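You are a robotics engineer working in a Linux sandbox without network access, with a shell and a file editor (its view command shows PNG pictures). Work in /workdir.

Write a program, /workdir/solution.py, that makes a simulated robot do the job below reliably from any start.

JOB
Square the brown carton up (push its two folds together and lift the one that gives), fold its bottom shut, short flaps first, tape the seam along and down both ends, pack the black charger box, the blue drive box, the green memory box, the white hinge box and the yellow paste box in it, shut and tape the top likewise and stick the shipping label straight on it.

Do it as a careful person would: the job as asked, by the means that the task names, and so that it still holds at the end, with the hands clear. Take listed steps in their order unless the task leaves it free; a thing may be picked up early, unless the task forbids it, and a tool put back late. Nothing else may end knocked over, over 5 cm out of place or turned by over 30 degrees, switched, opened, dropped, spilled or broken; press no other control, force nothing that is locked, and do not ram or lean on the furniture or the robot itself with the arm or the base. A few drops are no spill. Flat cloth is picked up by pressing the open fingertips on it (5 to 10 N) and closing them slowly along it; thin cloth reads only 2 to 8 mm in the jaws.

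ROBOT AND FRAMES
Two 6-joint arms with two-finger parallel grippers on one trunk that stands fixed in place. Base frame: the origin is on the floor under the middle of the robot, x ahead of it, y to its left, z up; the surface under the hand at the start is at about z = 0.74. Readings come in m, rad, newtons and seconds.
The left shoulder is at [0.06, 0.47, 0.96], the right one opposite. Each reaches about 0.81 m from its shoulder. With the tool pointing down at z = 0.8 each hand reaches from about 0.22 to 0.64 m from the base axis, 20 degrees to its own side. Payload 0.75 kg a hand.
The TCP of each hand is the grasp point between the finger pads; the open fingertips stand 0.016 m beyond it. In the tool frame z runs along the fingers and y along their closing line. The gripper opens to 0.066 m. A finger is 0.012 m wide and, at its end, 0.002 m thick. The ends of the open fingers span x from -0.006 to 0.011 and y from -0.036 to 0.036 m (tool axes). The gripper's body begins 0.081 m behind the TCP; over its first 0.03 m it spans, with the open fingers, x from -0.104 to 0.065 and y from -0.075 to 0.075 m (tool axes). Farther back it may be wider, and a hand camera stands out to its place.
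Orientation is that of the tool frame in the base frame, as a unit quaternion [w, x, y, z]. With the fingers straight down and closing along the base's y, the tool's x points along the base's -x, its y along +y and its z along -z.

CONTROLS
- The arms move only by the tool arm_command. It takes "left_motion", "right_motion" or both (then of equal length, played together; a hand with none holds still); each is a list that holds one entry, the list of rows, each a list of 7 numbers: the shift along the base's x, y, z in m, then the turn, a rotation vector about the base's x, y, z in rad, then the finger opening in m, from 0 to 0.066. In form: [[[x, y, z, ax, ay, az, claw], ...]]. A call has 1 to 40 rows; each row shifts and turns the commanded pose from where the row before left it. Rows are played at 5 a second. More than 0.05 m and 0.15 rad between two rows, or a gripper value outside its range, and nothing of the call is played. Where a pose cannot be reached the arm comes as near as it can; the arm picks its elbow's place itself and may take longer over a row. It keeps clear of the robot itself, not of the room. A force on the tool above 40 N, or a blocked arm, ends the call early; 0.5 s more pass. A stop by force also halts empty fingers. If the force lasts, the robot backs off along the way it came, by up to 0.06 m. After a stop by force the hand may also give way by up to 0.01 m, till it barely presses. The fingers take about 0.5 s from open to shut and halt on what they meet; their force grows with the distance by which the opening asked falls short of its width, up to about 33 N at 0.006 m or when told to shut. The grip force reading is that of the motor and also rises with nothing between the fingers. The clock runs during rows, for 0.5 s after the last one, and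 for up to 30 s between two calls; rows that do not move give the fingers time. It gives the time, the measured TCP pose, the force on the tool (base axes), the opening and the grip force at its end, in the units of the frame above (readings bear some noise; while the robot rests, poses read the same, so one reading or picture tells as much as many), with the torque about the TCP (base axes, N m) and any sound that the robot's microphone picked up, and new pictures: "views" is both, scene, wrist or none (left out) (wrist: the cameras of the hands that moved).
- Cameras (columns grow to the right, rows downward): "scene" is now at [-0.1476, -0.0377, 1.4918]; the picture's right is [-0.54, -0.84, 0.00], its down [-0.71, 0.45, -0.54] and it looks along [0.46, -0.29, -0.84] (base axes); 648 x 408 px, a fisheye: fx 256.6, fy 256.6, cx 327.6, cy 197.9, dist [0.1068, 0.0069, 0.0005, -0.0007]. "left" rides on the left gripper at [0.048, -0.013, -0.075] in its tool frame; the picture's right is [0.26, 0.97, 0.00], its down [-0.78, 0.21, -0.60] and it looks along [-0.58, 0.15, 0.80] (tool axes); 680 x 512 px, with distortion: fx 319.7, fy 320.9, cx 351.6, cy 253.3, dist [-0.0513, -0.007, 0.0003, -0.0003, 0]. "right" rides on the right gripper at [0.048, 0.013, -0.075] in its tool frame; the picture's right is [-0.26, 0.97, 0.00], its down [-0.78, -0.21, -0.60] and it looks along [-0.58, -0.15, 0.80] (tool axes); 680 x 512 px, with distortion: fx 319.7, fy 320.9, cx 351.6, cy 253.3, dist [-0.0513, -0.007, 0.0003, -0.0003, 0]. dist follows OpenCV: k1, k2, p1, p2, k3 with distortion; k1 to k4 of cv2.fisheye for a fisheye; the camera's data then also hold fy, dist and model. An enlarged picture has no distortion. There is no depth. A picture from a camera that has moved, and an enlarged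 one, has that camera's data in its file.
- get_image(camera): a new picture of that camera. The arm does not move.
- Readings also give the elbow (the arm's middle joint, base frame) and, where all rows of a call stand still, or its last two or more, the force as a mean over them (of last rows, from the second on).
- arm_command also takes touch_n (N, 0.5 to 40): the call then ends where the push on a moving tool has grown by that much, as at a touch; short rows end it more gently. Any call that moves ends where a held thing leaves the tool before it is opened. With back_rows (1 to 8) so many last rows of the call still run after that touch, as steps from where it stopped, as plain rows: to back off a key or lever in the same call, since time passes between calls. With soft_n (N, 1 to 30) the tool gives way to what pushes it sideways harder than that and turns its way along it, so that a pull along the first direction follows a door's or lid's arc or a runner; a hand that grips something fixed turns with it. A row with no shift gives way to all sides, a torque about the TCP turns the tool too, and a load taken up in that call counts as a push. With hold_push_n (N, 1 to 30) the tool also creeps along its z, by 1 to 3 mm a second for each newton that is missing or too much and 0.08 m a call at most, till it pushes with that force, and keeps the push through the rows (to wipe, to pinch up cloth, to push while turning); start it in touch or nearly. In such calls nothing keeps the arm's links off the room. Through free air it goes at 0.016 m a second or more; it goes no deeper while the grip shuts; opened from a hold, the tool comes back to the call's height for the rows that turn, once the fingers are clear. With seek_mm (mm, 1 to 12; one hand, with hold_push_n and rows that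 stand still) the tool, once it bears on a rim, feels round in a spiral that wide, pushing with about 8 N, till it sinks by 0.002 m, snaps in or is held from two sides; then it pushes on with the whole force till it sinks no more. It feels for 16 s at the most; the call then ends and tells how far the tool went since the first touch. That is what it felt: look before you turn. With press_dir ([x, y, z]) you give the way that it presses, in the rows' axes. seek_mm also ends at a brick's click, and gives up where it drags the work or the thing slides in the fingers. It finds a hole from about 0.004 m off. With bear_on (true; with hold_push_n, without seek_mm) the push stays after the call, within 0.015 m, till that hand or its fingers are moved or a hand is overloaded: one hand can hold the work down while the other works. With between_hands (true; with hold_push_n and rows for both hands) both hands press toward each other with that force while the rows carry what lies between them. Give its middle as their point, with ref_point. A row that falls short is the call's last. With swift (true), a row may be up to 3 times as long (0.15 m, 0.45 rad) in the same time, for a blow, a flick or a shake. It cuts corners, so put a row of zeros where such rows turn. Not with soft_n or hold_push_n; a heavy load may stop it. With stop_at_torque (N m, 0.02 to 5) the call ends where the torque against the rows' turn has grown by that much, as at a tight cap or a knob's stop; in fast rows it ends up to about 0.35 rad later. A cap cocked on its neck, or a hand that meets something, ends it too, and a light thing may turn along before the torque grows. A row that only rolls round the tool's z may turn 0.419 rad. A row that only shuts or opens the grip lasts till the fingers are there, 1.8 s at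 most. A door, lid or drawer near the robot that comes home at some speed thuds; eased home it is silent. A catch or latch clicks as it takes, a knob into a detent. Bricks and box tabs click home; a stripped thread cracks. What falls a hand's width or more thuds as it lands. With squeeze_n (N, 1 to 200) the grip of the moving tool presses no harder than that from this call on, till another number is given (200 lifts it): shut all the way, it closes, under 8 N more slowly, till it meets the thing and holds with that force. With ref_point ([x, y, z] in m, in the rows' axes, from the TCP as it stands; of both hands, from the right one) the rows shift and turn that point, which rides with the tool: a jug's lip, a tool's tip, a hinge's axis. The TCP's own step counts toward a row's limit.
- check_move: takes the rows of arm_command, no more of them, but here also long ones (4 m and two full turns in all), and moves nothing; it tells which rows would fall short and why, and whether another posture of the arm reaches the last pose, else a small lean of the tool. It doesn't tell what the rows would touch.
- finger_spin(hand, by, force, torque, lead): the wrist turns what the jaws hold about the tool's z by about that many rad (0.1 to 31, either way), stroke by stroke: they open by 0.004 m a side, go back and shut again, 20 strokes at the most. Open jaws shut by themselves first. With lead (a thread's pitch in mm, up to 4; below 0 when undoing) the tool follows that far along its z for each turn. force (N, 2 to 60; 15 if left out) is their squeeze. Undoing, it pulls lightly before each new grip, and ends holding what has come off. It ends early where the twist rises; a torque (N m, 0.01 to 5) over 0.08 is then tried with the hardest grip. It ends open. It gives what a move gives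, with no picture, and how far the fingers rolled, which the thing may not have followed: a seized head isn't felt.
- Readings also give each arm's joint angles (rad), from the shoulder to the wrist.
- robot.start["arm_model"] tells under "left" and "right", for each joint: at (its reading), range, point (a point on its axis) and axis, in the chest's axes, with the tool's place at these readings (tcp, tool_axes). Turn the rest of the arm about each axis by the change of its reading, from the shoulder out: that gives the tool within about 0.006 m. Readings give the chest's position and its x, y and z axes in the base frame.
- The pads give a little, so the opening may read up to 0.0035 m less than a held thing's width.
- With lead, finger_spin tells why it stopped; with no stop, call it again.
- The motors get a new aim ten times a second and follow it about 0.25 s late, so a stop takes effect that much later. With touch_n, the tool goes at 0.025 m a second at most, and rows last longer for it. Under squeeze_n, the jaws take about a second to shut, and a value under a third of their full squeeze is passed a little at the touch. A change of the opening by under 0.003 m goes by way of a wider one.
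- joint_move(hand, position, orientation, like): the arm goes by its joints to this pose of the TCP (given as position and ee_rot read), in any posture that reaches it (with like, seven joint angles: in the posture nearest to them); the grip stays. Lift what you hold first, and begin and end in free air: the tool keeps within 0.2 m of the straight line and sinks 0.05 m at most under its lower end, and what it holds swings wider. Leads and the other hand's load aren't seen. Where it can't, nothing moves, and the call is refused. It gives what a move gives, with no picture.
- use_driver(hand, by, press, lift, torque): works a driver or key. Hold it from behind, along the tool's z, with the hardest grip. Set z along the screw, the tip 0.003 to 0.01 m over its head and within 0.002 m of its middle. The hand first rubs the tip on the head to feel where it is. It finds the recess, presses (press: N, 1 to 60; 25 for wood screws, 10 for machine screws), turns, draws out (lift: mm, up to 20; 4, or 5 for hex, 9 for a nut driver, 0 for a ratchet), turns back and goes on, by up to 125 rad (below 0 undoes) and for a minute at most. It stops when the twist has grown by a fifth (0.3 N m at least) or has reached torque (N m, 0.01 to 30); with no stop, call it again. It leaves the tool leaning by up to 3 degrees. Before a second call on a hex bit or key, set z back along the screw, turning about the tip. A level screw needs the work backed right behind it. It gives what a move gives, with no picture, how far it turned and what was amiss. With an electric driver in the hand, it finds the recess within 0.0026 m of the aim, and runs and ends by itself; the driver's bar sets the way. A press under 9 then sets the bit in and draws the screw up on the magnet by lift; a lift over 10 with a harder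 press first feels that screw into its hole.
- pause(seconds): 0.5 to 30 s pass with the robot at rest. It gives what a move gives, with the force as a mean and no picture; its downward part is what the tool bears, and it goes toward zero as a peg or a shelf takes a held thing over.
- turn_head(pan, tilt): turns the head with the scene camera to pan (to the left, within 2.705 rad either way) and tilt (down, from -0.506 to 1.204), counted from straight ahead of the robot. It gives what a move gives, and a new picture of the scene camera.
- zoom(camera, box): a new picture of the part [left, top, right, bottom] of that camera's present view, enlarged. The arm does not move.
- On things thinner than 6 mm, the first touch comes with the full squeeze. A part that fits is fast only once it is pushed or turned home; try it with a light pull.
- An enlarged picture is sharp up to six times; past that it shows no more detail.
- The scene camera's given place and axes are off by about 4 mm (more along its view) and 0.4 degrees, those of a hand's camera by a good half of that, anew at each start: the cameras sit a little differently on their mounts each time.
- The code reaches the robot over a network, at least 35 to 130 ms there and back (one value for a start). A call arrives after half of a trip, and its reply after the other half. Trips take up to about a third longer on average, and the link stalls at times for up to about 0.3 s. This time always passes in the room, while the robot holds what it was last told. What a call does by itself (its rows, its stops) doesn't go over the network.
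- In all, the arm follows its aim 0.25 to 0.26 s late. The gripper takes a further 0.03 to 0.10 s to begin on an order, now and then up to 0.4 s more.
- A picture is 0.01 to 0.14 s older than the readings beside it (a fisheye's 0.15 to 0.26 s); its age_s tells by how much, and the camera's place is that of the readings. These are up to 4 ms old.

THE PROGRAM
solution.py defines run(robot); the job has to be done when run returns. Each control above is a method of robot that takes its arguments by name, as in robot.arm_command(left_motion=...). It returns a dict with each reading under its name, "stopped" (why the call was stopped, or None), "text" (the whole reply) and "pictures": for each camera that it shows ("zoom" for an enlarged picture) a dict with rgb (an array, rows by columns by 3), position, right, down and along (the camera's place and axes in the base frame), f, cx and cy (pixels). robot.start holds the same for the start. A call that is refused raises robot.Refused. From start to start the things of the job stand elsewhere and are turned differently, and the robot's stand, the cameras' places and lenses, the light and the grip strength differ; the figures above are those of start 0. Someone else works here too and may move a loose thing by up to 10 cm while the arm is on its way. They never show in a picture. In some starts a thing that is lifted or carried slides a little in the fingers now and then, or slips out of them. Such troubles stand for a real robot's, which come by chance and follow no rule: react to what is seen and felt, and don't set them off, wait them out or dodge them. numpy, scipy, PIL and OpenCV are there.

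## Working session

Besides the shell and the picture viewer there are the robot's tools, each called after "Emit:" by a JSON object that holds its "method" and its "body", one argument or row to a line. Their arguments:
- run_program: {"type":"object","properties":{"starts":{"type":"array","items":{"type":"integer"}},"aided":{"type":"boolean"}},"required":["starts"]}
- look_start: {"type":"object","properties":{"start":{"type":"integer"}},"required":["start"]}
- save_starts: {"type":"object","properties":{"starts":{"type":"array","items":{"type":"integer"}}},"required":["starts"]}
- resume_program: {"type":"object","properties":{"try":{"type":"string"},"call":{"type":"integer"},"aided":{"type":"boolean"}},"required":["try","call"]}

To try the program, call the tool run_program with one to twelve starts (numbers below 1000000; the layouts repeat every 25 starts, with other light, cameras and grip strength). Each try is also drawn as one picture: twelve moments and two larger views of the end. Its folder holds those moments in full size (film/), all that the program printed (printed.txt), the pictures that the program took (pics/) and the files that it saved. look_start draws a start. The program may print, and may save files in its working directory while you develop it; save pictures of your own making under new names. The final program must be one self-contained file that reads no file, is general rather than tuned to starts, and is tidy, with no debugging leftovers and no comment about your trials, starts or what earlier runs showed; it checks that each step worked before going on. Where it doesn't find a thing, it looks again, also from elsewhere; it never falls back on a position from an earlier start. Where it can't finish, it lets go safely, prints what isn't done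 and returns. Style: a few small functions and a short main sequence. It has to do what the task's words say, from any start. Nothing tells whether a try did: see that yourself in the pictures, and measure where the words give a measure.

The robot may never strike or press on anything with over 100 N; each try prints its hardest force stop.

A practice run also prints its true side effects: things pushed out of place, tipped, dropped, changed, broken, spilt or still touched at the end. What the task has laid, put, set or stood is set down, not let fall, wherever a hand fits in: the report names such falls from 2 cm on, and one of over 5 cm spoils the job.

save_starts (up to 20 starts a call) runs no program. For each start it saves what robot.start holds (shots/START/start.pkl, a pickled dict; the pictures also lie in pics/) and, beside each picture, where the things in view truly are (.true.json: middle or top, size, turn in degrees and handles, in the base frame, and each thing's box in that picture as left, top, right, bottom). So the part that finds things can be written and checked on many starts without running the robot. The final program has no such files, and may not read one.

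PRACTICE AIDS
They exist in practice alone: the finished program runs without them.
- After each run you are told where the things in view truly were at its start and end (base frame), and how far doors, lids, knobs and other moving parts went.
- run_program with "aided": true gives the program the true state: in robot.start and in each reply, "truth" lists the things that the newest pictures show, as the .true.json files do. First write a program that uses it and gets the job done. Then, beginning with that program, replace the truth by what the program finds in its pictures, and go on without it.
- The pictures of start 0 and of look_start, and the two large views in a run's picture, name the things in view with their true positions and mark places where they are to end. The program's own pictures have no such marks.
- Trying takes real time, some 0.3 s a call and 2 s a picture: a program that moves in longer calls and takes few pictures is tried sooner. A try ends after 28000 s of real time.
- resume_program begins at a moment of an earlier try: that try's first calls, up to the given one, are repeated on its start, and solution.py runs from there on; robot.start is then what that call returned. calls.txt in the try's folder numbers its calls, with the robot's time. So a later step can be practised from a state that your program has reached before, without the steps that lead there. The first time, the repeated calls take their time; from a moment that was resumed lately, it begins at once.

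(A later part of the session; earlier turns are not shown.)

```bash
cd /workdir && cat src/30_calibrate.py src/40_things.py src/60_carton.py
```

```text
# ---------------------------------------------------------------- calibration

PARKED = np.array([-0.1, -0.35, 1.75, 0.0, 1.55, -0.1])
LOOKOUTS = np.array([[0.94, -0.2, 1.97, -0.29, 0.85, 0.66], [0.89, -0.19, 2.4, -1.22, 0.74, 0.26],
                     [1.12, 0.06, 1.59, -0.66, 1.46, -0.99], [0.84, 0.7, 0.89, -0.47, 1.7, 0.22],
                     [0.9, 0.3, 1.4, 0.1, 1.0, 1.4], [0.53, -0.06, 2.3, 1.15, 0.55, -0.34],
                     [-0.25, -0.06, 2.25, 0.99, 1.17, -1.14], [-0.45, -0.54, 2.31, 0.84, 1.6, -0.82]])


def joint_path(arm, joints, steps=8):
    """Poses that lead the arm straight through its joint space to these angles."""
    return [arm.true_pose(q) for q in np.linspace(arm.plan, joints, steps + 1)[1:]]


def parked(arm):
    return Plan(1, arm, {}, [], PARKED[None], OPEN)


def park(rig, *arms):
    for arm in arms:
        rig.travel(arm, PARKED, OPEN)


def find_tracks(views):
    """Marks seen in several pictures: rows of (mark, picture), their slopes, and the marks' rough places."""
    sift, found = cv2.SIFT_create(nfeatures=900, contrastThreshold=0.02), []
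    for view in views:
        grey = cv2.cvtColor(view.rgb, cv2.COLOR_RGB2GRAY)
        keys, codes = sift.detectAndCompute(grey, None)
        pixels = np.array([key.pt for key in keys]) - 0.25
        found.append((view.slopes(pixels), view.rays(pixels), np.sqrt(codes / codes.sum(1, keepdims=True))))
    first = np.cumsum([0] + [len(f[0]) for f in found])
    links = []
    for i, j in itertools.combinations(range(len(views)), 2):
        if not (views[i].arm or views[j].arm):
            continue
        distance = 2 - 2 * found[i][2] @ found[j][2].T
        nearest = np.partition(distance, 1, axis=1)
        a = np.flatnonzero(nearest[:, 0] < 0.55 * nearest[:, 1])
        b = distance[a].argmin(1)
        normal = unit(np.cross(found[i][1][a], views[j].eye - views[i].eye))
        likely = np.abs((normal * found[j][1][b]).sum(1)) < 0.2
        likely &= np.linalg.norm(found[i][0][a] - found[j][0][b], axis=1) > 0.01
        a, b = a[likely], b[likely]
        if len(a) >= 12:
            _, good = cv2.findEssentialMat(found[i][0][a], found[j][0][b], np.eye(3), cv2.RANSAC, 0.99, 0.003, 300)
            if good is not None and good.sum() >= 10:
                links += list(np.c_[a + first[i], b + first[j]][good.ravel() > 0])
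    graph = sparse.coo_matrix((np.ones(len(links)), np.transpose(links)), shape=(first[-1],) * 2)
    groups = sparse.csgraph.connected_components(graph, directed=False)[1]
    owner = np.repeat(np.arange(len(views)), np.diff(first))
    slopes, rays = (np.vstack([f[k] for f in found]) for k in (0, 1))
    eyes = np.array([view.eye for view in views])
    rows, marks = [], []
    for group in np.flatnonzero(np.bincount(groups) >= 3):
        keys = np.flatnonzero(groups == group)
        across = np.eye(3) - rays[keys, :, None] * rays[keys, None, :]
        mark = np.linalg.lstsq(across.sum(0), np.einsum("nij,nj->i", across, eyes[owner[keys]]), rcond=None)[0]
        if len(set(owner[keys])) == len(keys) and 0.15 < mark[0] < 1 and 0.65 < mark[2] < 1.1:
            rows += [(len(marks), owner[key], key) for key in keys]
            marks.append(mark)
    rows = np.array(rows)
    return rows[:, :2], slopes[rows[:, 2]], np.array(marks)


def camera_poses(rig, views, errors):
    left, right, head = np.split(errors, [len(ARM_ERRORS), 2 * len(ARM_ERRORS)])
    return np.array([v.arm.camera_pose(v, left if v.arm.side > 0 else right) if v.arm
                     else v.told @ pose(head[:3], turn(head[3:])) for v in views])


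def adjust_bundle(rig, views):
    """The errors of both arms and the head that make all pictures agree, and the share of marks that fit."""
    rows, slopes, marks = find_tracks(views)
    mark, owner = rows.T
    spread = np.r_[ARM_ERRORS, ARM_ERRORS, HEAD_ERRORS]
    focal = np.array([min(view.focal[0], 600) for view in views])[owner, None]
    errors = np.zeros(len(spread))
    for count, tolerance in enumerate(np.r_[np.geomspace(30, 0.6, 10), [0.6] * 4]):
        cameras = camera_poses(rig, views, errors * spread)
        if count % 5 == 0:
            pull = np.array([[gap(a, b) / 0.01 for a, b in zip(cameras, camera_poses(rig, views, (errors + step) * spread))]
                             for step in 0.01 * np.eye(len(spread))]).transpose(1, 2, 0)
        offset, axes = marks[mark] - cameras[owner, :3, 3], cameras[owner, :3, :3]
        local = np.einsum("nij,ni->nj", axes, offset)
        miss = (local[:, :2] / local[:, 2:] - slopes) * focal
        weight = 1 / np.sqrt(1 + (miss ** 2).sum(1, keepdims=True) / tolerance ** 2)
        lens = np.concatenate([np.tile(np.eye(2), (len(mark), 1, 1)), -(local[:, :2] / local[:, 2:])[:, :, None]], 2)
        by_mark = lens @ axes.transpose(0, 2, 1) * (weight * focal / local[:, 2:])[:, :, None]
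        by_error = np.concatenate([-by_mark, np.cross(by_mark, offset[:, None])], 2) @ pull[owner]
        both = np.concatenate([by_mark, by_error, (miss * weight)[:, :, None]], 2)
        sums = np.zeros((len(marks), 3, both.shape[2]))
        np.add.at(sums, mark, by_mark.transpose(0, 2, 1) @ both)
        solved = np.linalg.solve(sums[:, :, :3] + 10 * np.eye(3), sums[:, :, 3:])
        flat = both[:, :, 3:].reshape(2 * len(mark), -1)
        system = flat.T @ flat - np.einsum("nij,nik->jk", sums[:, :, 3:], solved)
        step = -np.linalg.solve(system[:-1, :-1] + np.eye(len(spread)), system[:-1, -1] + errors)
        errors += step
        marks -= solved[:, :, -1] + solved[:, :, :-1] @ step
    fits = np.linalg.norm(miss, axis=1) < 1.5
    note("bundle", len(marks), np.bincount(owner[fits], minlength=len(views)), np.median(np.linalg.norm(miss, axis=1)), errors,
         np.sqrt(np.diag(np.linalg.inv(system[:-1, :-1] + np.eye(len(spread))))))
    return errors * spread, fits.mean()


def calibrate(rig):
    """Learn how far the arms and the head truly stand from their readings."""
    rig.move({arm: [shifted(arm.goal, max(0, 1.0 - arm.goal[2, 3]) * Z)] for arm in rig.arms})
    for arm in rig.arms:
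        rig.sync(arm)
    views = []
    for left, right in zip(LOOKOUTS[::-1], LOOKOUTS):
        rig.move({rig.left: joint_path(rig.left, left), rig.right: joint_path(rig.right, right)},
                 speed=0.24, spin=0.7, rest=3)
        views += [rig.look(arm) for arm in rig.arms]
    rig.move({arm: joint_path(arm, PARKED) for arm in rig.arms}, speed=0.24, spin=0.7)
    rig.turn_head(-0.1, 0.85)
    views += [rig.survey(block([x, y, 0.8], [0.1, 0.15, 0.06])) for x, y in
              ((0.7, -0.25), (0.7, 0.05), (0.65, 0.4), (0.45, 0.3), (0.48, 0.05))]
    keep("calibration", views)
    errors, share = adjust_bundle(rig, views)
    if share < 0.6:
        raise Failed("the cameras' pictures do not agree")
    rig.left.errors, rig.right.errors, rig.head_errors = np.split(errors, [len(ARM_ERRORS), 2 * len(ARM_ERRORS)])
    for arm in rig.arms:
        arm.goal = arm.true_pose(arm.plan)


# ---------------------------------------------------------------- the things of the job

CARD, FLAP = 0.0035, 0.091
LENGTH, BREADTH, DEPTH = 0.24, 0.18, 0.101
BODY = np.array([BREADTH / 2 + CARD, LENGTH / 2 + CARD, DEPTH / 2])
BOXES = {"blue drive box": (0.105, 0.052, 0.022), "green memory box": (0.095, 0.042, 0.019),
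         "black charger box": (0.1, 0.055, 0.036), "white hinge box": (0.085, 0.05, 0.028),
         "yellow paste box": (0.11, 0.032, 0.022)}
LABEL, FEEDER = np.array([0.12, 0.091]), np.array([0.118, 0.12, 0.075])
# The tape gun as it lies on its side, x from handle to roller: the middles and sizes of its parts.
ROLLER, ROLLER_RADIUS = np.array([0.139, -0.0495, 0.029]), 0.0133
ROLL, ROLL_RADIUS = np.array([0.035, 0.009, 0.029]), 0.055
HANDLE, HANDLE_HALF = np.array([-0.087, -0.016, 0.029]), np.array([0.065, 0.011, 0.017])
GUN_WEIGHT = 4.5


@dataclasses.dataclass
class Carton:
    """The squared carton: the spot under its middle (y along it, to the left), how often it has been tumbled,
    how high its upper flaps stand, and whether its inside counts as room."""

    spot: np.ndarray
    tumbles: int = 0
    flaps: float = FLAP
    hollow: bool = False

    def but(self, **changes):
        return dataclasses.replace(self, **changes)

    @property
    def middle(self):
        """The level frame at its middle; the first tumble brings the bottom up, the third the top."""
        return shifted(self.spot, (BODY[0], BODY[2] + FLAP, BODY[0], BODY[2] + CARD)[self.tumbles] * Z)

    @property
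    def body(self):
        """The frame at its middle, with z toward its bottom."""
        return self.middle @ pose(0 * Z, turn((self.tumbles - 1) * np.pi / 2 * Y))

    @property
    def lid(self):
        """The level frame between the hinges of the upper long flaps."""
        return shifted(self.middle, BODY[2] * Z)

    @property
    def solid(self):
        bottom, top = ((FLAP, FLAP), (self.flaps, FLAP), (CARD, FLAP), (CARD, self.flaps))[self.tumbles]
        return Solid(self.body @ pose((bottom - top) / 2 * Z), BODY + (bottom + top) / 2 * Z)

    def distance(self, points):
        if self.hollow:
            local = place(inverse(self.lid), points)
            sideways = (np.abs(local[..., :2]) - BODY[:2] + CARD).max(-1)
            return np.hypot(sideways, np.maximum(local[..., 2] - FLAP + 0.025, 0))
        return self.solid.distance(points)


class Gun:
    """The tape gun where it lies."""

    def __init__(self, frame):
        self.frame = frame

    def distance(self, points):
        local = place(inverse(self.frame), points)
        rounds = [np.maximum(np.linalg.norm((local - middle)[..., :2], axis=-1) - radius, local[..., 2] - 0.06)
                  for middle, radius in ((ROLL, ROLL_RADIUS), (ROLLER - [0.015, -0.008, 0], 0.03))]
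        return np.min(rounds + [Solid(pose(HANDLE), HANDLE_HALF).distance(local)], axis=0)


def ring(middle, radius, count=12):
    """Points round a level circle."""
    angles = np.arange(count) * 2 * np.pi / count
    return middle + radius * np.c_[np.cos(angles), np.sin(angles), 0 * angles]


GUN_OUTLINE = np.vstack([ring(middle + side * 0.027 * Z, radius, count) for side in (-1, 1) for middle, radius, count in
                         ((ROLL, ROLL_RADIUS, 12), (ROLLER, ROLLER_RADIUS, 6))] + [lattice(HANDLE - HANDLE_HALF, HANDLE + HANDLE_HALF, (5, 2, 2))])


# ---------------------------------------------------------------- squaring, tumbling and folding the carton

def slanted(tilt, toward, closing):
    """Tool axes that point down, and by so many degrees toward a level direction."""
    return aim(np.sin(tilt * DEG) * toward - np.cos(tilt * DEG) * Z, closing)


def at_left_fold(flat, tilt, swing, roll, along, out=0.0, up=0.0012):
    axes = turn(swing * DEG * Z) @ slanted(tilt, -Y, roll * Y)
    return flat @ fingertips([along, LENGTH / 2 + out, up], axes, roll * 0.002)


def at_right_fold(flat, tilt, swing, roll, along, angle=2, out=0.0, up=0.0):
    """The pose with one finger on the right fold, the wall under it raised to an angle."""
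    wall, normal = turn(-angle * DEG * X) @ -Y, turn(-angle * DEG * X) @ Z
    inset = np.interp(angle, [30, 90], [0, 1]) * (CARD * normal + np.interp(angle, [90, 135], [0.004, 0.009]) * wall)
    point = [along, -LENGTH / 2, 0.0027 + up] + (BREADTH + out) * wall - inset
    return flat @ fingertips(point, turn(swing * DEG * Z) @ slanted(tilt, Y, roll * Y), -roll * 0.015)


def plan_squaring(rig, flat):
    """Where along the folds, and how, both hands can bear on them."""
    def left_run(**grasp):
        return [at_left_fold(flat, **grasp, out=out, up=up) for out, up in ((0.02, 0.09), (0.01, 0.012), (0, 0.002))]

    def right_run(**grasp):
        return ([at_right_fold(flat, **grasp, out=0.007, up=up) for up in (0.09, 0)]
                + [at_right_fold(flat, **grasp, angle=angle) for angle in (2, 45, 90, 135)])

    options = []
    for along in (0, -0.02, 0.02, -0.035):
        common = dict(touch=("table", "carton"), roll=(1, -1), along=(along,), swing=(0, 12, -12, 24, -24))
        options.append([rig.plan(rig.left, left_run, 0.004, tilt=(36, 42, 30), **common),
                        rig.plan(rig.right, right_run, 0.03, tilt=(22, 17), **common)])
    return max(options, key=lambda plans: min(plan.score for plan in plans) - 3 * abs(plans[0].choice["along"]))


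def feel_surface(rig, poses):
    """Touch what lies under each hand at these poses; tell how much higher than reckoned it is."""
    rig.move({arm: [shifted(low, 0.012 * Z)] for arm, low in poses.items()}, rest=0)
    rig.move({arm: [shifted(low, -0.011 * Z)] for arm, low in poses.items()}, speed=0.03, rest=3)
    return [arm.pose[2, 3] - low[2, 3] for arm, low in poses.items()]


def raise_fold(rig, flat, plans, slide):
    """Push the two folds together, lift the right one till the walls stand, and slide the tube to the right."""
    left, right = (plan.choice for plan in plans)
    rig.enter(*plans)
    lifts = feel_surface(rig, {rig.left: at_left_fold(flat, **left, out=0.01, up=0),
                             rig.right: at_right_fold(flat, **right, out=0.007, up=-0.009)})

    def stage(angle, slid=0.0):
        frame, wall = flat @ pose(-slid * Y), turn(-angle * DEG * X) @ -Y
        push = -np.interp(angle, [15, 40], [16, 12]) * wall + 4 * min(angle / 52, 1) * np.cross(wall, X)
        counter = -push[1] * np.interp(angle, [50, 80], [1, 0.3]) * Y
        return (Aim(at_left_fold(shifted(frame, lifts[0] * Z), **left), None, flat[:3, :3] @ counter),
                Aim(at_right_fold(shifted(frame, lifts[1] * Z), **right, angle=angle), None, flat[:3, :3] @ push))

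    rig.move({arm: [shifted(arm.goal, (aim.pose - arm.goal)[2, 3] * Z), aim.pose, aim] for arm, aim in zip(rig.arms, stage(2))},
             speed=0.03, rest=2)
    rig.move(dict(zip(rig.arms, zip(*(stage(angle) for angle in range(5, 81, 5))))), speed=0.07, rest=2)
    return flat @ pose(-slide * Y)


def set_creases(rig, flat, grasp, begin, seconds):
    """Fold the tube well past square and hold it there, so that it springs back to square."""
    def stage(angle, force, out=0.0):
        push = force * (np.interp(angle, [90, 125], [0.35, 0]) * Y - Z)
        return Aim(at_right_fold(flat, **grasp, angle=angle, out=out), None, flat[:3, :3] @ push)

    rig.move({rig.right: [stage(angle, 11) for angle in np.linspace(begin, 135, 11)]}, speed=0.1)
    rig.call("pause", seconds=seconds)
    rig.move({rig.right: [stage(angle, 4) for angle in range(130, 89, -5)] + [stage(84, 0), stage(78, 0, 0.035)]}, speed=0.12)


def square_up(rig, flat):
    plans = plan_squaring(rig, flat)
    flat = raise_fold(rig, flat, plans, 0.0)
    rig.move({rig.left: [Aim(at_left_fold(flat, **plans[0].choice, out=out, up=up), None, 0 * Z)
                         for out, up in ((0.005, 0.004), (0.03, 0.1), (0.16, 0.2))]})
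    set_creases(rig, flat, plans[1].choice, 85, 16)
    rig.world["carton"] = Carton(flat)
    return rig.world["carton"]


def plan_clasp(rig, carton, spot, quarters):
    """Both hands' runs that clasp the carton by its end walls and bring it to a spot, with a quarter turn or none.

    The left hand's open fingers turn it; the right hand's shut fingers are its pivot."""
    begin, end = carton.middle, Carton(spot, carton.tumbles + quarters).middle
    above = [shifted(frame, quarters * (TABLE + 0.215 - frame[2, 3]) * Z) for frame in (begin, end)]
    # Each stage: where the carton's middle is, how far it has turned, the squeeze, and how far off the fingers are.
    stages = ([(shifted(begin, 0.04 * Z), 0, 0, 0.045), (begin, 0, 0, 0.02), (begin, 0, 1, 0), (begin, 0, 7, 0)]
              + [(nudged(above[0], gap(*above) * share), share, 7, 0) for share in np.linspace(0, 1, 7)]
              + [(shifted(end, quarters * 0.02 * Z), 1, 7, 0), (end, 1, 7, 0), (end, 1, 0, 0), (end, 1, 0, 0.025),
                 (shifted(end, 0.04 * Z), 1, 0, 0.04)])
    grasp = (0.02 * Z, 0 * Z, 0.02 * Z, -0.015 * X)[carton.tumbles]

    def clasp(side, axes):
        spins = [turn((share if quarters else 1) * np.pi / 2 * Y) for _, share, _, _ in stages]
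        return [Aim(frame @ fingertips(spin @ grasp + side * (BODY[1] + off) * Y, axes(spin)), None, -side * force * frame[:3, 1])
                for (frame, _, force, off), spin in zip(stages, spins)]

    def pivot(lean, round_):
        return clasp(-1, lambda spin: turn(round_ * DEG * Y) @ slanted(90 - lean, Y, -X))

    def turner(lean):
        return clasp(1, lambda spin: spin @ aim(X * np.sin(lean * DEG) - Y * np.cos(lean * DEG), Z))

    with rig.supposing({"carton": None}):
        right = rig.plan(rig.right, pivot, 0.0, lean=(35, 43, 25), round_=(-45, -20, -70, 0))
        return [right, rig.plan(rig.left, turner, 0.06, beside=right, lean=(25, 33, 15, 42, 5, -10))]


def move_carton(rig, carton, spot, quarters):
    plans = plan_clasp(rig, carton, spot, quarters)
    rig.enter(*plans)
    for part, speed in ((np.s_[1:2], 0.15), (np.s_[2:4], 0.04), (np.s_[4:-4], 0.06 + 0.08 * quarters),
                        (np.s_[-4:-2], 0.04), (np.s_[-2:], 0.1)):
        rig.play(plans, part, speed=speed)
    carton.spot, carton.tumbles, carton.flaps = spot, carton.tumbles + quarters, FLAP


def on_flap(hinge, outward, angle, reach, off=0.0):
    """A point on the outer face of a flap that is folded by an angle, and that face's normal."""
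    along = Z * np.cos(angle * DEG) - outward * np.sin(angle * DEG)
    normal = outward * np.cos(angle * DEG) + Z * np.sin(angle * DEG)
    return hinge + reach * along + (CARD + off) * normal, normal


def plan_pair(rig, carton, run, opening, **choices):
    """Plans for both hands on the carton's flaps, the right one first."""
    plan = parked(rig.left)
    for arm in rig.arms[::-1]:
        with rig.supposing({"carton": carton}):
            plan = rig.plan(arm, lambda **choice: run(arm, **choice), opening, touch=("carton",), beside=plan, **choices)
        yield plan


def plan_short_flaps(rig, carton):
    """The open jaws straddle the end walls, and fold the short flaps so far in that they spring back to level."""
    lid = carton.lid

    def run(arm, tilt, lean, roll):
        outward = arm.side * Y
        axes = slanted(tilt, -outward, roll * outward) @ turn(lean * DEG * Y)

        def at(fold, force, off=0.0):
            point, normal = on_flap(outward * LENGTH / 2 - CARD * Z, outward, fold, 0.05, off + 0.002 * (fold < 60))
            return Aim(lid @ fingertips(point, axes, -roll * OPEN / 2), None, -force * lid[:3, :3] @ normal)

        return ([shifted(at(0, 0, 0.04).pose, 0.03 * Z), at(0, 0, 0.012)]
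                + [at(fold, np.interp(fold, [0, 30, 150], [0, 2, 6.5])) for fold in np.linspace(0, 149, 11)]
                + [at(fold, force) for fold, force in ((125, 3), (105, 1), (85, 0))] + [at(85, 0).pose @ pose(-0.15 * Z)])

    return plan_pair(rig, carton.but(flaps=-0.09), run, OPEN, tilt=(24, 28), lean=(0, 12, -12), roll=(1, -1))


def fold_short_flaps(rig, carton, seconds):
    plans = list(plan_short_flaps(rig, carton))
    rig.enter(*plans)
    rig.play(plans, np.s_[1:2])
    rig.play(plans, np.s_[2:-4], speed=0.05)
    rig.call("pause", seconds=seconds)
    snap(rig, "short", block(carton.lid[:3, 3], [0.14, 0.16, 0.1]))
    rig.play(plans, np.s_[-4:], speed=0.08)


def plan_long_flaps(rig, carton):
    """Both long flaps are folded down at once, the left hand on the far one."""
    lid = carton.lid

    def run(arm, tilt, swing):
        outward = arm.side * X
        toward = heading(swing * DEG - (np.pi / 2 + 0.35 if arm is rig.left else 0))
        axes = slanted(tilt, toward, np.cross(Z, toward))

        def at(fold, force, off=0.0):
            point, normal = on_flap(outward * BREADTH / 2 + 0.075 * Y, outward, fold, 0.068, off + 0.003)
            return Aim(lid @ fingertips(point, axes), None, -force * lid[:3, :3] @ normal)

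        return ([shifted(at(0, 0, 0.025).pose, 0.04 * Z), at(0, 0, 0.012)]
                + [at(fold, fold / 13) for fold in range(0, 91, 15)] + [at(70, 2), at(50, 0), at(45, 0, 0.01).pose @ pose(-0.07 * Z)])

    return plan_pair(rig, carton.but(flaps=0.0), run, 0.0, tilt=(42, 35, 52, 62), swing=(0, 20, -20, 40))


def fold_long_flaps(rig, carton):
    """They spring back half way."""
    plans = list(plan_long_flaps(rig, carton))
    rig.enter(*plans)
    rig.play(plans, np.s_[1:2])
    rig.play(plans, np.s_[2:-3], speed=0.05)
    rig.call("pause", seconds=8)
    snap(rig, "long", block(carton.lid[:3, 3], [0.14, 0.16, 0.1]))
    rig.play(plans, np.s_[-3:], speed=0.08)
    carton.flaps = 0.06
```

```bash
cd /workdir && cat src/65_pack.py src/70_tape.py src/75_label.py
```

```text
# ---------------------------------------------------------------- moving and packing the boxes

# The gripper fits between the long flaps only if it leans toward its small camera.
LEAN = 20
FLOOR = TABLE + 2 * CARD
STACK = {"black charger box": 0.0, "white hinge box": 0.036, "yellow paste box": 0.064}
ENDS = {"blue drive box": -1, "green memory box": 1}


def box_grasp(box, tilt):
    """The tool's pose in a box's frame, with the fingers on its long sides."""
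    return fingertips([0.005, 0, max(0.005, 2 * box.half[2] - 0.026) - box.half[2]], slanted(tilt, X, Y))


def jaws_for(box):
    return min(OPEN, 2 * box.half[1] + 0.02)


def reach(arm, points):
    return np.linalg.norm((points - arm.shoulder)[..., :2], axis=-1)


def inside_zone(rig, points):
    """How far points lie within the stretch of table that the job's things took up at first."""
    return np.minimum(points[..., :2] - rig.zone[0], rig.zone[1] - points[..., :2]).min(-1)


def free_places(rig, box, wanted, count=8):
    """Some free places on the table for a box's middle, well apart and the nearest first, of those that are wanted."""
    places = lattice([0.2, -0.6, box.half[2] + TABLE], [0.7, 0.5, 0], (34, 74, 1))
    places = places[wanted(places) & (inside_zone(rig, places) > 0.03)]
    places = places[rig.room(places, ["table"]) > box.half[1] + 0.03]
    places, found = places[np.argsort(np.linalg.norm(places - box.middle, axis=1))], []
    while len(places) and len(found) < count:
        found.append(places[0])
        places = places[np.linalg.norm(places - places[0], axis=1) > 0.04]
    return found


def slides_free(rig, box, goal):
    """Whether a box keeps off all else as it slides straight to a goal."""
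    rim = lattice(-box.half * [1, 1, 0], box.half * [1, 1, 0], (5, 3, 1))
    room = rig.room(place(nudged(box.frame, np.linspace(np.zeros(6), gap(box.frame, goal), 16)), rim), ["table"]).min(1)
    return room[-1] > 0.012 and room.min() > min(0.012, room[0] - 0.002)


def plan_drag(rig, arm, box, spot):
    """Two fingertips bear on the box's top and take it along; the hand leans as far as its reach needs."""
    near_end = np.sign((arm.shoulder - box.middle) @ box.frame[:3, 0]) * box.frame[:3, 0]

    def run(extra, swing, inset):
        toward = heading(bearing((box.middle + spot) / 2 - arm.shoulder) + swing * DEG)
        begin, end = (fingertips(point, slanted(np.interp(reach(arm, point), [0.55, 0.66, 0.77], [0, 28, 58]) + extra,
                                                toward, np.cross(Z, toward)))
                      for point in np.array([box.middle, spot]) + inset * near_end + box.half[2] * Z)
        return [shifted(begin, 0.05 * Z), begin, Aim(begin, None, -5 * Z), Aim(end, None, -5 * Z), Aim(end, None, 0 * Z),
                shifted(end, 0.05 * Z)]

    return rig.plan(arm, run, 2 * box.half[1] - 0.016, extra=(5, -2, 15), swing=(0, 18, -18, 36, -36), inset=(0, 0.01, 0.025))


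def plan_pick(rig, arm, box, tilts):
    def run(tilt, end):
        grasp = box.frame @ level(0, 0, 0, end) @ box_grasp(box, tilt)
        return [shifted(grasp, 0.075 * Z), grasp, shifted(grasp, 0.075 * Z)]

    return rig.plan(arm, run, jaws_for(box), touch=("table",), tilt=tilts, end=(0, np.pi))


def plan_inside(rig, arm, carton, opening, poses):
    """A run inside the open carton, given for a hand that points away from the robot, or the same turned about."""
    def run(way):
        return [carton.spot @ level(0, 0, 0, way) @ target for target in poses(np.cos(way))]

    with rig.supposing({"carton": carton.but(hollow=True)}):
        return rig.plan(arm, run, opening, touch=("table", "carton"), way=(0, np.pi))


def plan_stow(rig, arm, carton, name, box):
    def poses(sign):
        low = pose([0.011, 0.02 * sign * ENDS.get(name, 0), FLOOR - TABLE + STACK.get(name, 0) + box.half[2]]) @ box_grasp(box, LEAN)
        high = shifted(low, [0.003, -low[1, 3] / 2, 0.245 - low[2, 3]])
        return [high, shifted(low, [0, 0, 0.02]), low, high]

    return plan_inside(rig, arm, carton, jaws_for(box), poses)


def drags(rig, box, wanted):
    """Steps (plans, the box afterward) that drag a box to a wanted place."""
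    for spot, arm in itertools.product(free_places(rig, box, wanted), rig.arms):
        moved = Solid(pose(spot, box.frame[:3, :3]), box.half)
        if max(reach(arm, spot), reach(arm, box.middle)) < 0.8 and slides_free(rig, box, moved.frame):
            plan = plan_drag(rig, arm, box, spot)
            if sound([plan]):
                yield [plan], moved


def carries(rig, box, wanted, facing):
    """Steps that carry a box to a wanted place, and leave it pointing at a shoulder or half way between both."""
    for arm in rig.arms:
        for tilt in (LEAN, 40) * bool(reach(arm, box.middle) < 0.73):
            take = plan_pick(rig, arm, box, (tilt,))
            for spot in free_places(rig, box, lambda places: wanted(places) & (reach(arm, places) < 0.68)) * sound([take]):
                for origin in (facing.shoulder, (facing.shoulder + arm.shoulder) / 2, arm.shoulder):
                    moved = Solid(level(*spot, bearing(spot - origin)), box.half)
                    if rig.room(moved.corners, ["table"]).min() > 0.012:
                        put = plan_pick(rig, arm, moved, (tilt,))
                        if sound([put]):
                            yield [take, put], moved


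def next_step(rig, carton, name):
    """The first step of the shortest way to get a box into the carton, and how many steps that has."""
    box = rig.world[name]
    with rig.supposing({name: None}):
        stows = [plan for plan in (plan_stow(rig, arm, carton, name, box) for arm in rig.arms[::-1]) if sound([plan])]

        def last_steps(box):
            for stow in stows:
                if reach(stow.arm, box.middle) < 0.67:
                    take = plan_pick(rig, stow.arm, box, (LEAN,))
                    if sound([take]):
                        yield [take, stow], None

        def within(arm, distance):
            return lambda places: (reach(arm, places) < distance) & (carton.distance(places) > 0.08)

        def last_but_one(box):
            for stow in stows:
                for step in itertools.chain(drags(rig, box, within(stow.arm, 0.6)), drags(rig, box, within(stow.arm, 0.555)),
                                            carries(rig, box, within(stow.arm, 0.62), stow.arm)):
                    if any(last_steps(step[1])):
                        yield step

        def steps_nearer(box):
            for distance, arm in itertools.product((0.55, 0.58, 0.61, 0.64, 0.67, 0.7), rig.arms[::-1] * bool(stows)):
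                if distance < min(reach(each, box.middle) for each in rig.arms) - 0.015:
                    yield from drags(rig, box, within(arm, distance))

        for count, steps in enumerate((last_steps, last_but_one, steps_nearer), 1):
            for step in steps(box):
                return step, count
    return None, 10


def pick(rig, name, plan):
    arm, box = plan.arm, rig.world.pop(name)
    rig.play([plan], np.s_[1:2], speed=0.08, rest=2)
    rig.grip(arm, 2 * box.half[1] - 0.007)
    arm.carry(place(inverse(arm.goal), box.corners), 1.0)
    rig.play([plan], np.s_[2:], speed=0.1)
    return box


def set_down(rig, box, plan):
    rig.enter(plan)
    if len(plan.run) > 3:
        rig.play([plan], np.s_[1:-2], speed=0.1, rest=0)
    rig.play([plan], np.s_[-2:-1], speed=0.05, rest=2)
    plan.arm.carry()
    rig.grip(plan.arm, min(OPEN, 2 * box.half[1] + 0.011))
    rig.play([plan], np.s_[-1:], speed=0.12)


def take_step(rig, name, plans, moved):
    rig.enter(plans[0])
    if len(plans) == 1:
        (plan,) = plans
        (lift,) = feel_surface(rig, {plan.arm: plan.run[1].pose})
        rig.play([displaced(plan, pose(lift * Z))], np.s_[2:], speed=0.07)
    else:
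        set_down(rig, pick(rig, name, plans[0]), plans[1])
    if moved:
        rig.world[name] = moved
    elif name in ENDS:
        push_to_end(rig, plans[0].arm, rig.world["carton"], name)
    park(rig, plans[0].arm)


def pack_box(rig, carton, name):
    for attempt in range(6):
        find_box(rig, name)
        step, count = next_step(rig, carton, name)
        if step is None:
            break
        take_step(rig, name, *step)
        if count == 1:
            return
    raise Failed(f"the {name} cannot be got hold of")


def push_to_end(rig, arm, carton, name):
    """Push a box on to its end wall, out of the way of the short flap."""
    def poses(sign):
        def at(along, up, roll=0):
            side = sign * ENDS[name]
            return fingertips([0.016, side * along, FLOOR - TABLE + up], turn(side * roll * DEG * X) @ slanted(LEAN, X, Y))

        last = LENGTH / 2 - BOXES[name][1] - OPEN / 2 - 0.003
        return [at(-0.01, 0.22), at(-0.02, 0.035), at(-0.02, 0.005), at(0, 0.005), at(last, 0.005, 9), at(0, 0.01), at(0, 0.22)]

    plan = plan_inside(rig, arm, carton, 0.0, poses)
    rig.enter(plan)
    rig.play([plan], np.s_[1:2], speed=0.12, rest=0)
    rig.move({arm: [plan.run[2], plan.run[3]._replace(opening=0.02), plan.run[4]._replace(opening=OPEN)]}, speed=0.035, rest=3)
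    rig.play([plan], np.s_[5:], speed=0.12)


# ---------------------------------------------------------------- taping

# The tool's pose on the lying gun's handle, and how far the gun then droops till its handle rests on the gripper.
GUN_GRASP = fingertips([-0.062, -0.02, 0.002], aim(-Z, -Y))
DROOP = 47 * DEG
GUN_HOLD = turned(GUN_GRASP, -DROOP * Y, GUN_GRASP[:3, 3])
WALL, TOP = BODY[1] + ROLLER_RADIUS, CARD + ROLLER_RADIUS
# The roller's way in the lid's frame: y, z, the gun's lean in degrees, and its push along y and z in newtons.
# Each stroke has the way to where the roller lands, and the way that it rolls from there.
UP_THE_END = ([(-0.19, -0.02, 30, 0, 0), (-0.155, -0.036, 38, 0, 0), (-WALL, -0.036, 38, 1, 0)],
              [(-WALL, -0.036, 38, 6, 0), (-WALL, 0.002, 38, 6, 2), (-WALL, 0.018, 36, 3, 2)])
ONTO_THE_TOP = ([(-0.133, 0.028, 34, 1, 1), (-0.102, 0.026, 32, 1, 0)],
                [(-0.102, TOP, 30, 1, -7), (-0.055, TOP, 22, 1, -7), (-0.055, TOP + 0.004, 22, 0, 0)])
ALONG = ([(-0.035, TOP + 0.004, 18, 0, 0)],
         [(-0.035, TOP, 18, 1, -7), (0.0, TOP, 5, 1, -7), (0.06, TOP, -22, 1, -7), (0.116, TOP, -45, 1, -7),
          (0.124, TOP + 0.003, -50, 1, 0), (0.143, 0.012, -56, 1, 0), (0.145, -0.012, -60, 0, 0)])
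DOWN_THE_END = ([(WALL, -0.014, -60, -1, 0)],
                [(WALL, -0.014, -60, -6.5, 0), (WALL, -0.046, -60, -6.5, -1), (0.143, -0.044, -57, 0, 0)])
CUT = [(0.147, -0.056, -46, 0, -1), (0.17, -0.052, -28, 1, 0), (0.185, 0.06, -28, 0, 0)]
STROKES = [stop for stroke in (UP_THE_END, ONTO_THE_TOP, ALONG, DOWN_THE_END) for part in stroke for stop in part] + CUT
# How far the gun turns between the pads per N m that pries them.
PRYING = 3 * DEG


def gun_pose(lid, y, z, lean):
    """The gun's frame with its roller over the seam, a little beyond its line as the gun slips only toward the robot."""
    return lid @ pose([0.003, y, z], turn(lean * DEG * X) @ np.c_[-Z, -Y, -X]) @ pose(-ROLLER)


def take_hold(arm, hold):
    """Note that the hand has the gun, with the tool at this pose in the gun's frame."""
    arm.hold = hold
    arm.carry(place(inverse(hold), GUN_OUTLINE), GUN_WEIGHT, place(inverse(hold), ROLL), place(inverse(hold), ROLLER))


def take_gun(rig):
    arm, grasp = rig.right, rig.world["gun"].frame @ GUN_GRASP
    run = lambda twist: [shifted(grasp, up * Z) @ level(0, 0, 0, twist * DEG) for up in (0.1, 0, 0.22)]
    plan = rig.plan(arm, run, 0.045, touch=("gun", "table"), twist=(0, 4, -4, 8, -8))
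    rig.enter(plan)
    rig.play([plan], np.s_[1:2], speed=0.1, rest=2)
    rig.grip(arm, 0)
    take_hold(arm, GUN_HOLD)
    rig.play([plan], np.s_[2:], speed=0.1, rest=3)
    rig.gun_home = rig.world.pop("gun")


def put_gun_back(rig):
    """Set the gun's head on the table, and let the table turn it level between the fingers."""
    arm, home = rig.right, rig.gun_home.frame
    grip, foot = arm.hold[:3, 3], ROLLER * [1, 0, 0] + 0.01 * X

    def run(twist):
        lowered = [home @ level(0, 0, 0, twist * DEG) @ pose(foot + turn(droop * Y) @ (grip - foot), GUN_GRASP[:3, :3])
                   for droop in np.linspace(DROOP, 0, 7)]
        return [shifted(lowered[0], 0.06 * Z)] + lowered

    arm.carried, outline = arm.carried[:0], arm.carried
    plan = rig.plan(arm, run, 0.022, touch=("table",), twist=(0, 4, -4, 8, -8))
    arm.carried = outline
    rig.enter(plan)
    rig.play([plan], np.s_[1:], speed=0.06, rest=2)
    arm.carry()
    rig.grip(arm, 0.045)
    rig.move({arm: [shifted(arm.goal, 0.12 * Z)]})
    rig.world["gun"] = rig.gun_home


def plan_over(rig, arm, carton, run, opening, **options):
    """A plan for work on the shut carton with the gun off the table."""
    with rig.supposing({"carton": carton.but(flaps=CARD), "gun": None}):
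        return rig.plan(arm, run, opening, touch=("carton",), **options)


def plan_roller(rig, carton, way, **options):
    def aim_for(y, z, lean, *push):
        gun, push = gun_pose(carton.lid, y, z, lean), carton.lid[:3, :3] @ [0, *push]
        tool = gun @ rig.right.hold
        roller, roll = place(gun, [ROLLER, ROLL]) - tool[:3, 3]
        prying = (np.cross(roller, push) + np.cross(roll, GUN_WEIGHT * Z)) @ gun[:3, 2]
        return Aim(turned(tool, PRYING * prying * gun[:3, 2], tool[:3, 3]), None, push)

    return plan_over(rig, rig.right, carton, lambda: [aim_for(*stop) for stop in way], 0.022, beside=parked(rig.left), **options)


def plan_hold_shut(rig, carton, beside):
    """The left hand's open fingers come down on both long flaps."""
    lid = carton.lid

    def run(tilt, along):
        at = lambda up, force: Aim(lid @ fingertips([0, along, up], slanted(tilt, -Y, X)), None, -force * Z)
        return [at(0.085, 0), at(0.05, 0), at(0.03, 6), at(0.005, 17), at(0.005, 0), at(0.06, 0)]

    return plan_over(rig, rig.left, carton, run, OPEN, beside=beside, tilt=(45, 38, 52), along=(0.06, 0.08))


def plan_hold_down(rig, carton, beside):
    """The left hand's shut fingers bear on the far flap, beside the gun's way."""
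    lid = carton.lid

    def run(tilt, swing, across, along, roll):
        toward = heading((swing - 90) * DEG)
        axes = slanted(tilt, toward, np.cross(Z, toward)) @ turn(roll * DEG * Z)
        at = lambda up, force: Aim(lid @ fingertips([across, along, up], axes), None, -force * Z)
        return [at(0.05, 0), at(0.006, 0), at(0.005, 18), at(0.005, 0), at(0.05, 0)]

    return plan_over(rig, rig.left, carton, run, 0.0, beside=beside, tilt=(45, 35, 55), swing=(-30, -15, -45, -60, 0),
                     across=(0.055, 0.065, 0.075), along=(0.06, 0.08, 0.1), roll=(0, 90, -90))


def plan_taping(rig, carton):
    roller = plan_roller(rig, carton, STROKES)
    yield roller
    yield plan_hold_shut(rig, carton, roller._replace(postures=roller.postures[:15]))
    yield plan_hold_down(rig, carton, roller._replace(postures=roller.postures[14:]))


def plan_closing(rig, carton):
    """All that the arms do to shut and tape the upper flaps."""
    yield from plan_long_flaps(rig, carton)
    yield from plan_short_flaps(rig, carton)
    take_hold(rig.right, GUN_HOLD)
    plans = list(plan_taping(rig, carton))
    rig.right.carry()
    yield from plans


def roll(rig, carton, way, speed):
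    """Take the roller along a way, and tell what was heard."""
    rig.heard = ""
    rig.play([plan_roller(rig, carton, way, onward=True)], np.s_[:], speed=speed, spin=0.4)
    probe(rig, carton)
    return rig.heard


def lay_tape(rig, carton, stroke):
    """Press till the tape is heard to take, and roll on; tell whether it ran off the roll unbroken."""
    approach, way = stroke
    take_hold(rig.right, find_hold(rig))
    heard = roll(rig, carton, approach, 0.06)
    for share in (1, 1.2, 1.4):
        harder = [(y, z, lean, share * along, share * up) for y, z, lean, along, up in way]
        heard += roll(rig, carton, harder[:1], 0.03)
        if "rip" in heard:
            break
    rolled = roll(rig, carton, harder[1:], 0.04)
    return "rip" in heard and "rip" in rolled and "snap" not in heard + rolled


def tape_seam(rig, carton):
    """Roll one strip up the right end wall, along the seam and down the left end wall, and cut it."""
    take_gun(rig)
    first, shut, _ = plan_taping(rig, carton)
    rig.enter(first, shut)
    rig.play([shut], np.s_[1:4], speed=0.05, rest=2)
    carton.flaps = CARD
    find_carton(rig, carton)
    laid = [lay_tape(rig, carton, stroke) for stroke in (UP_THE_END, ONTO_THE_TOP)]
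    rig.play([shut], np.s_[4:], speed=0.1)
    down = plan_hold_down(rig, carton, plan_roller(rig, carton, STROKES[11:], onward=True))
    rig.enter(down)
    rig.play([down], np.s_[1:3], speed=0.05)
    find_carton(rig, carton)
    laid += [lay_tape(rig, carton, stroke) for stroke in (ALONG, DOWN_THE_END)]
    roll(rig, carton, CUT, 0.07)
    note("laid", laid)
    rig.play([down], np.s_[3:], speed=0.1)
    put_gun_back(rig)


# ---------------------------------------------------------------- the label

PINCH = 0.014


def label_grasp(tilt, roll):
    """The tool's pose in the label's frame, whose x runs from the free end."""
    return fingertips([PINCH - LABEL[0] / 2, 0, 0], slanted(90 - tilt, X, roll * Z))


def plan_peel(rig, label):
    def run(tilt, roll):
        grasp = label_grasp(tilt, roll)
        return [label @ shifted(grasp, shift) for shift in ([-0.04, 0, 0.035], [-0.022, 0, 0.002], 0 * Z, [-0.01, 0, 0.02], [0, 0, 0.06], [-0.01, 0, 0.14])]

    return rig.plan(rig.left, run, 0.022, touch=("label feeder",), tilt=(25, 32), roll=(1, -1))


def label_place(carton):
    """The label's frame on the near half of the top, as the board shows it."""
    return carton.lid @ level(-0.032, 0, CARD, -np.pi / 2)


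def plan_lay(rig, carton, grasp):
    """The label's far end touches first; the hand then sinks on an arc about it, and at last slips out from under it."""
    free = LABEL[0] - PINCH

    def run():
        arc = [[free - np.sqrt(free ** 2 - min(up, 0.05) ** 2), 0, up] for up in (0.09, 0.05, 0.035, 0.02, 0.01, 0.0035)]
        away = [[0, 0, 0.008], [-0.03, 0, 0.008], [-0.06, 0, 0.07]]
        return [label_place(carton) @ shifted(grasp, shift) for shift in arc + away]

    return plan_over(rig, rig.left, carton, run, 0.01)


def plan_rub(rig, carton, opening, stops, **options):
    """The right hand's two fingertips go along the label: stops of (along, up, push)."""
    def run(tilt, end):
        axes = level(0, 0, 0, end)[:3, :3] @ slanted(tilt, X, Y)
        return [Aim(label_place(carton) @ fingertips([along, 0, up], axes), None, -push * Z) for along, up, push in stops]

    return plan_over(rig, rig.right, carton, run, opening, tilt=(0, -15, 15, -30, 30), end=(0, np.pi), **options)
```

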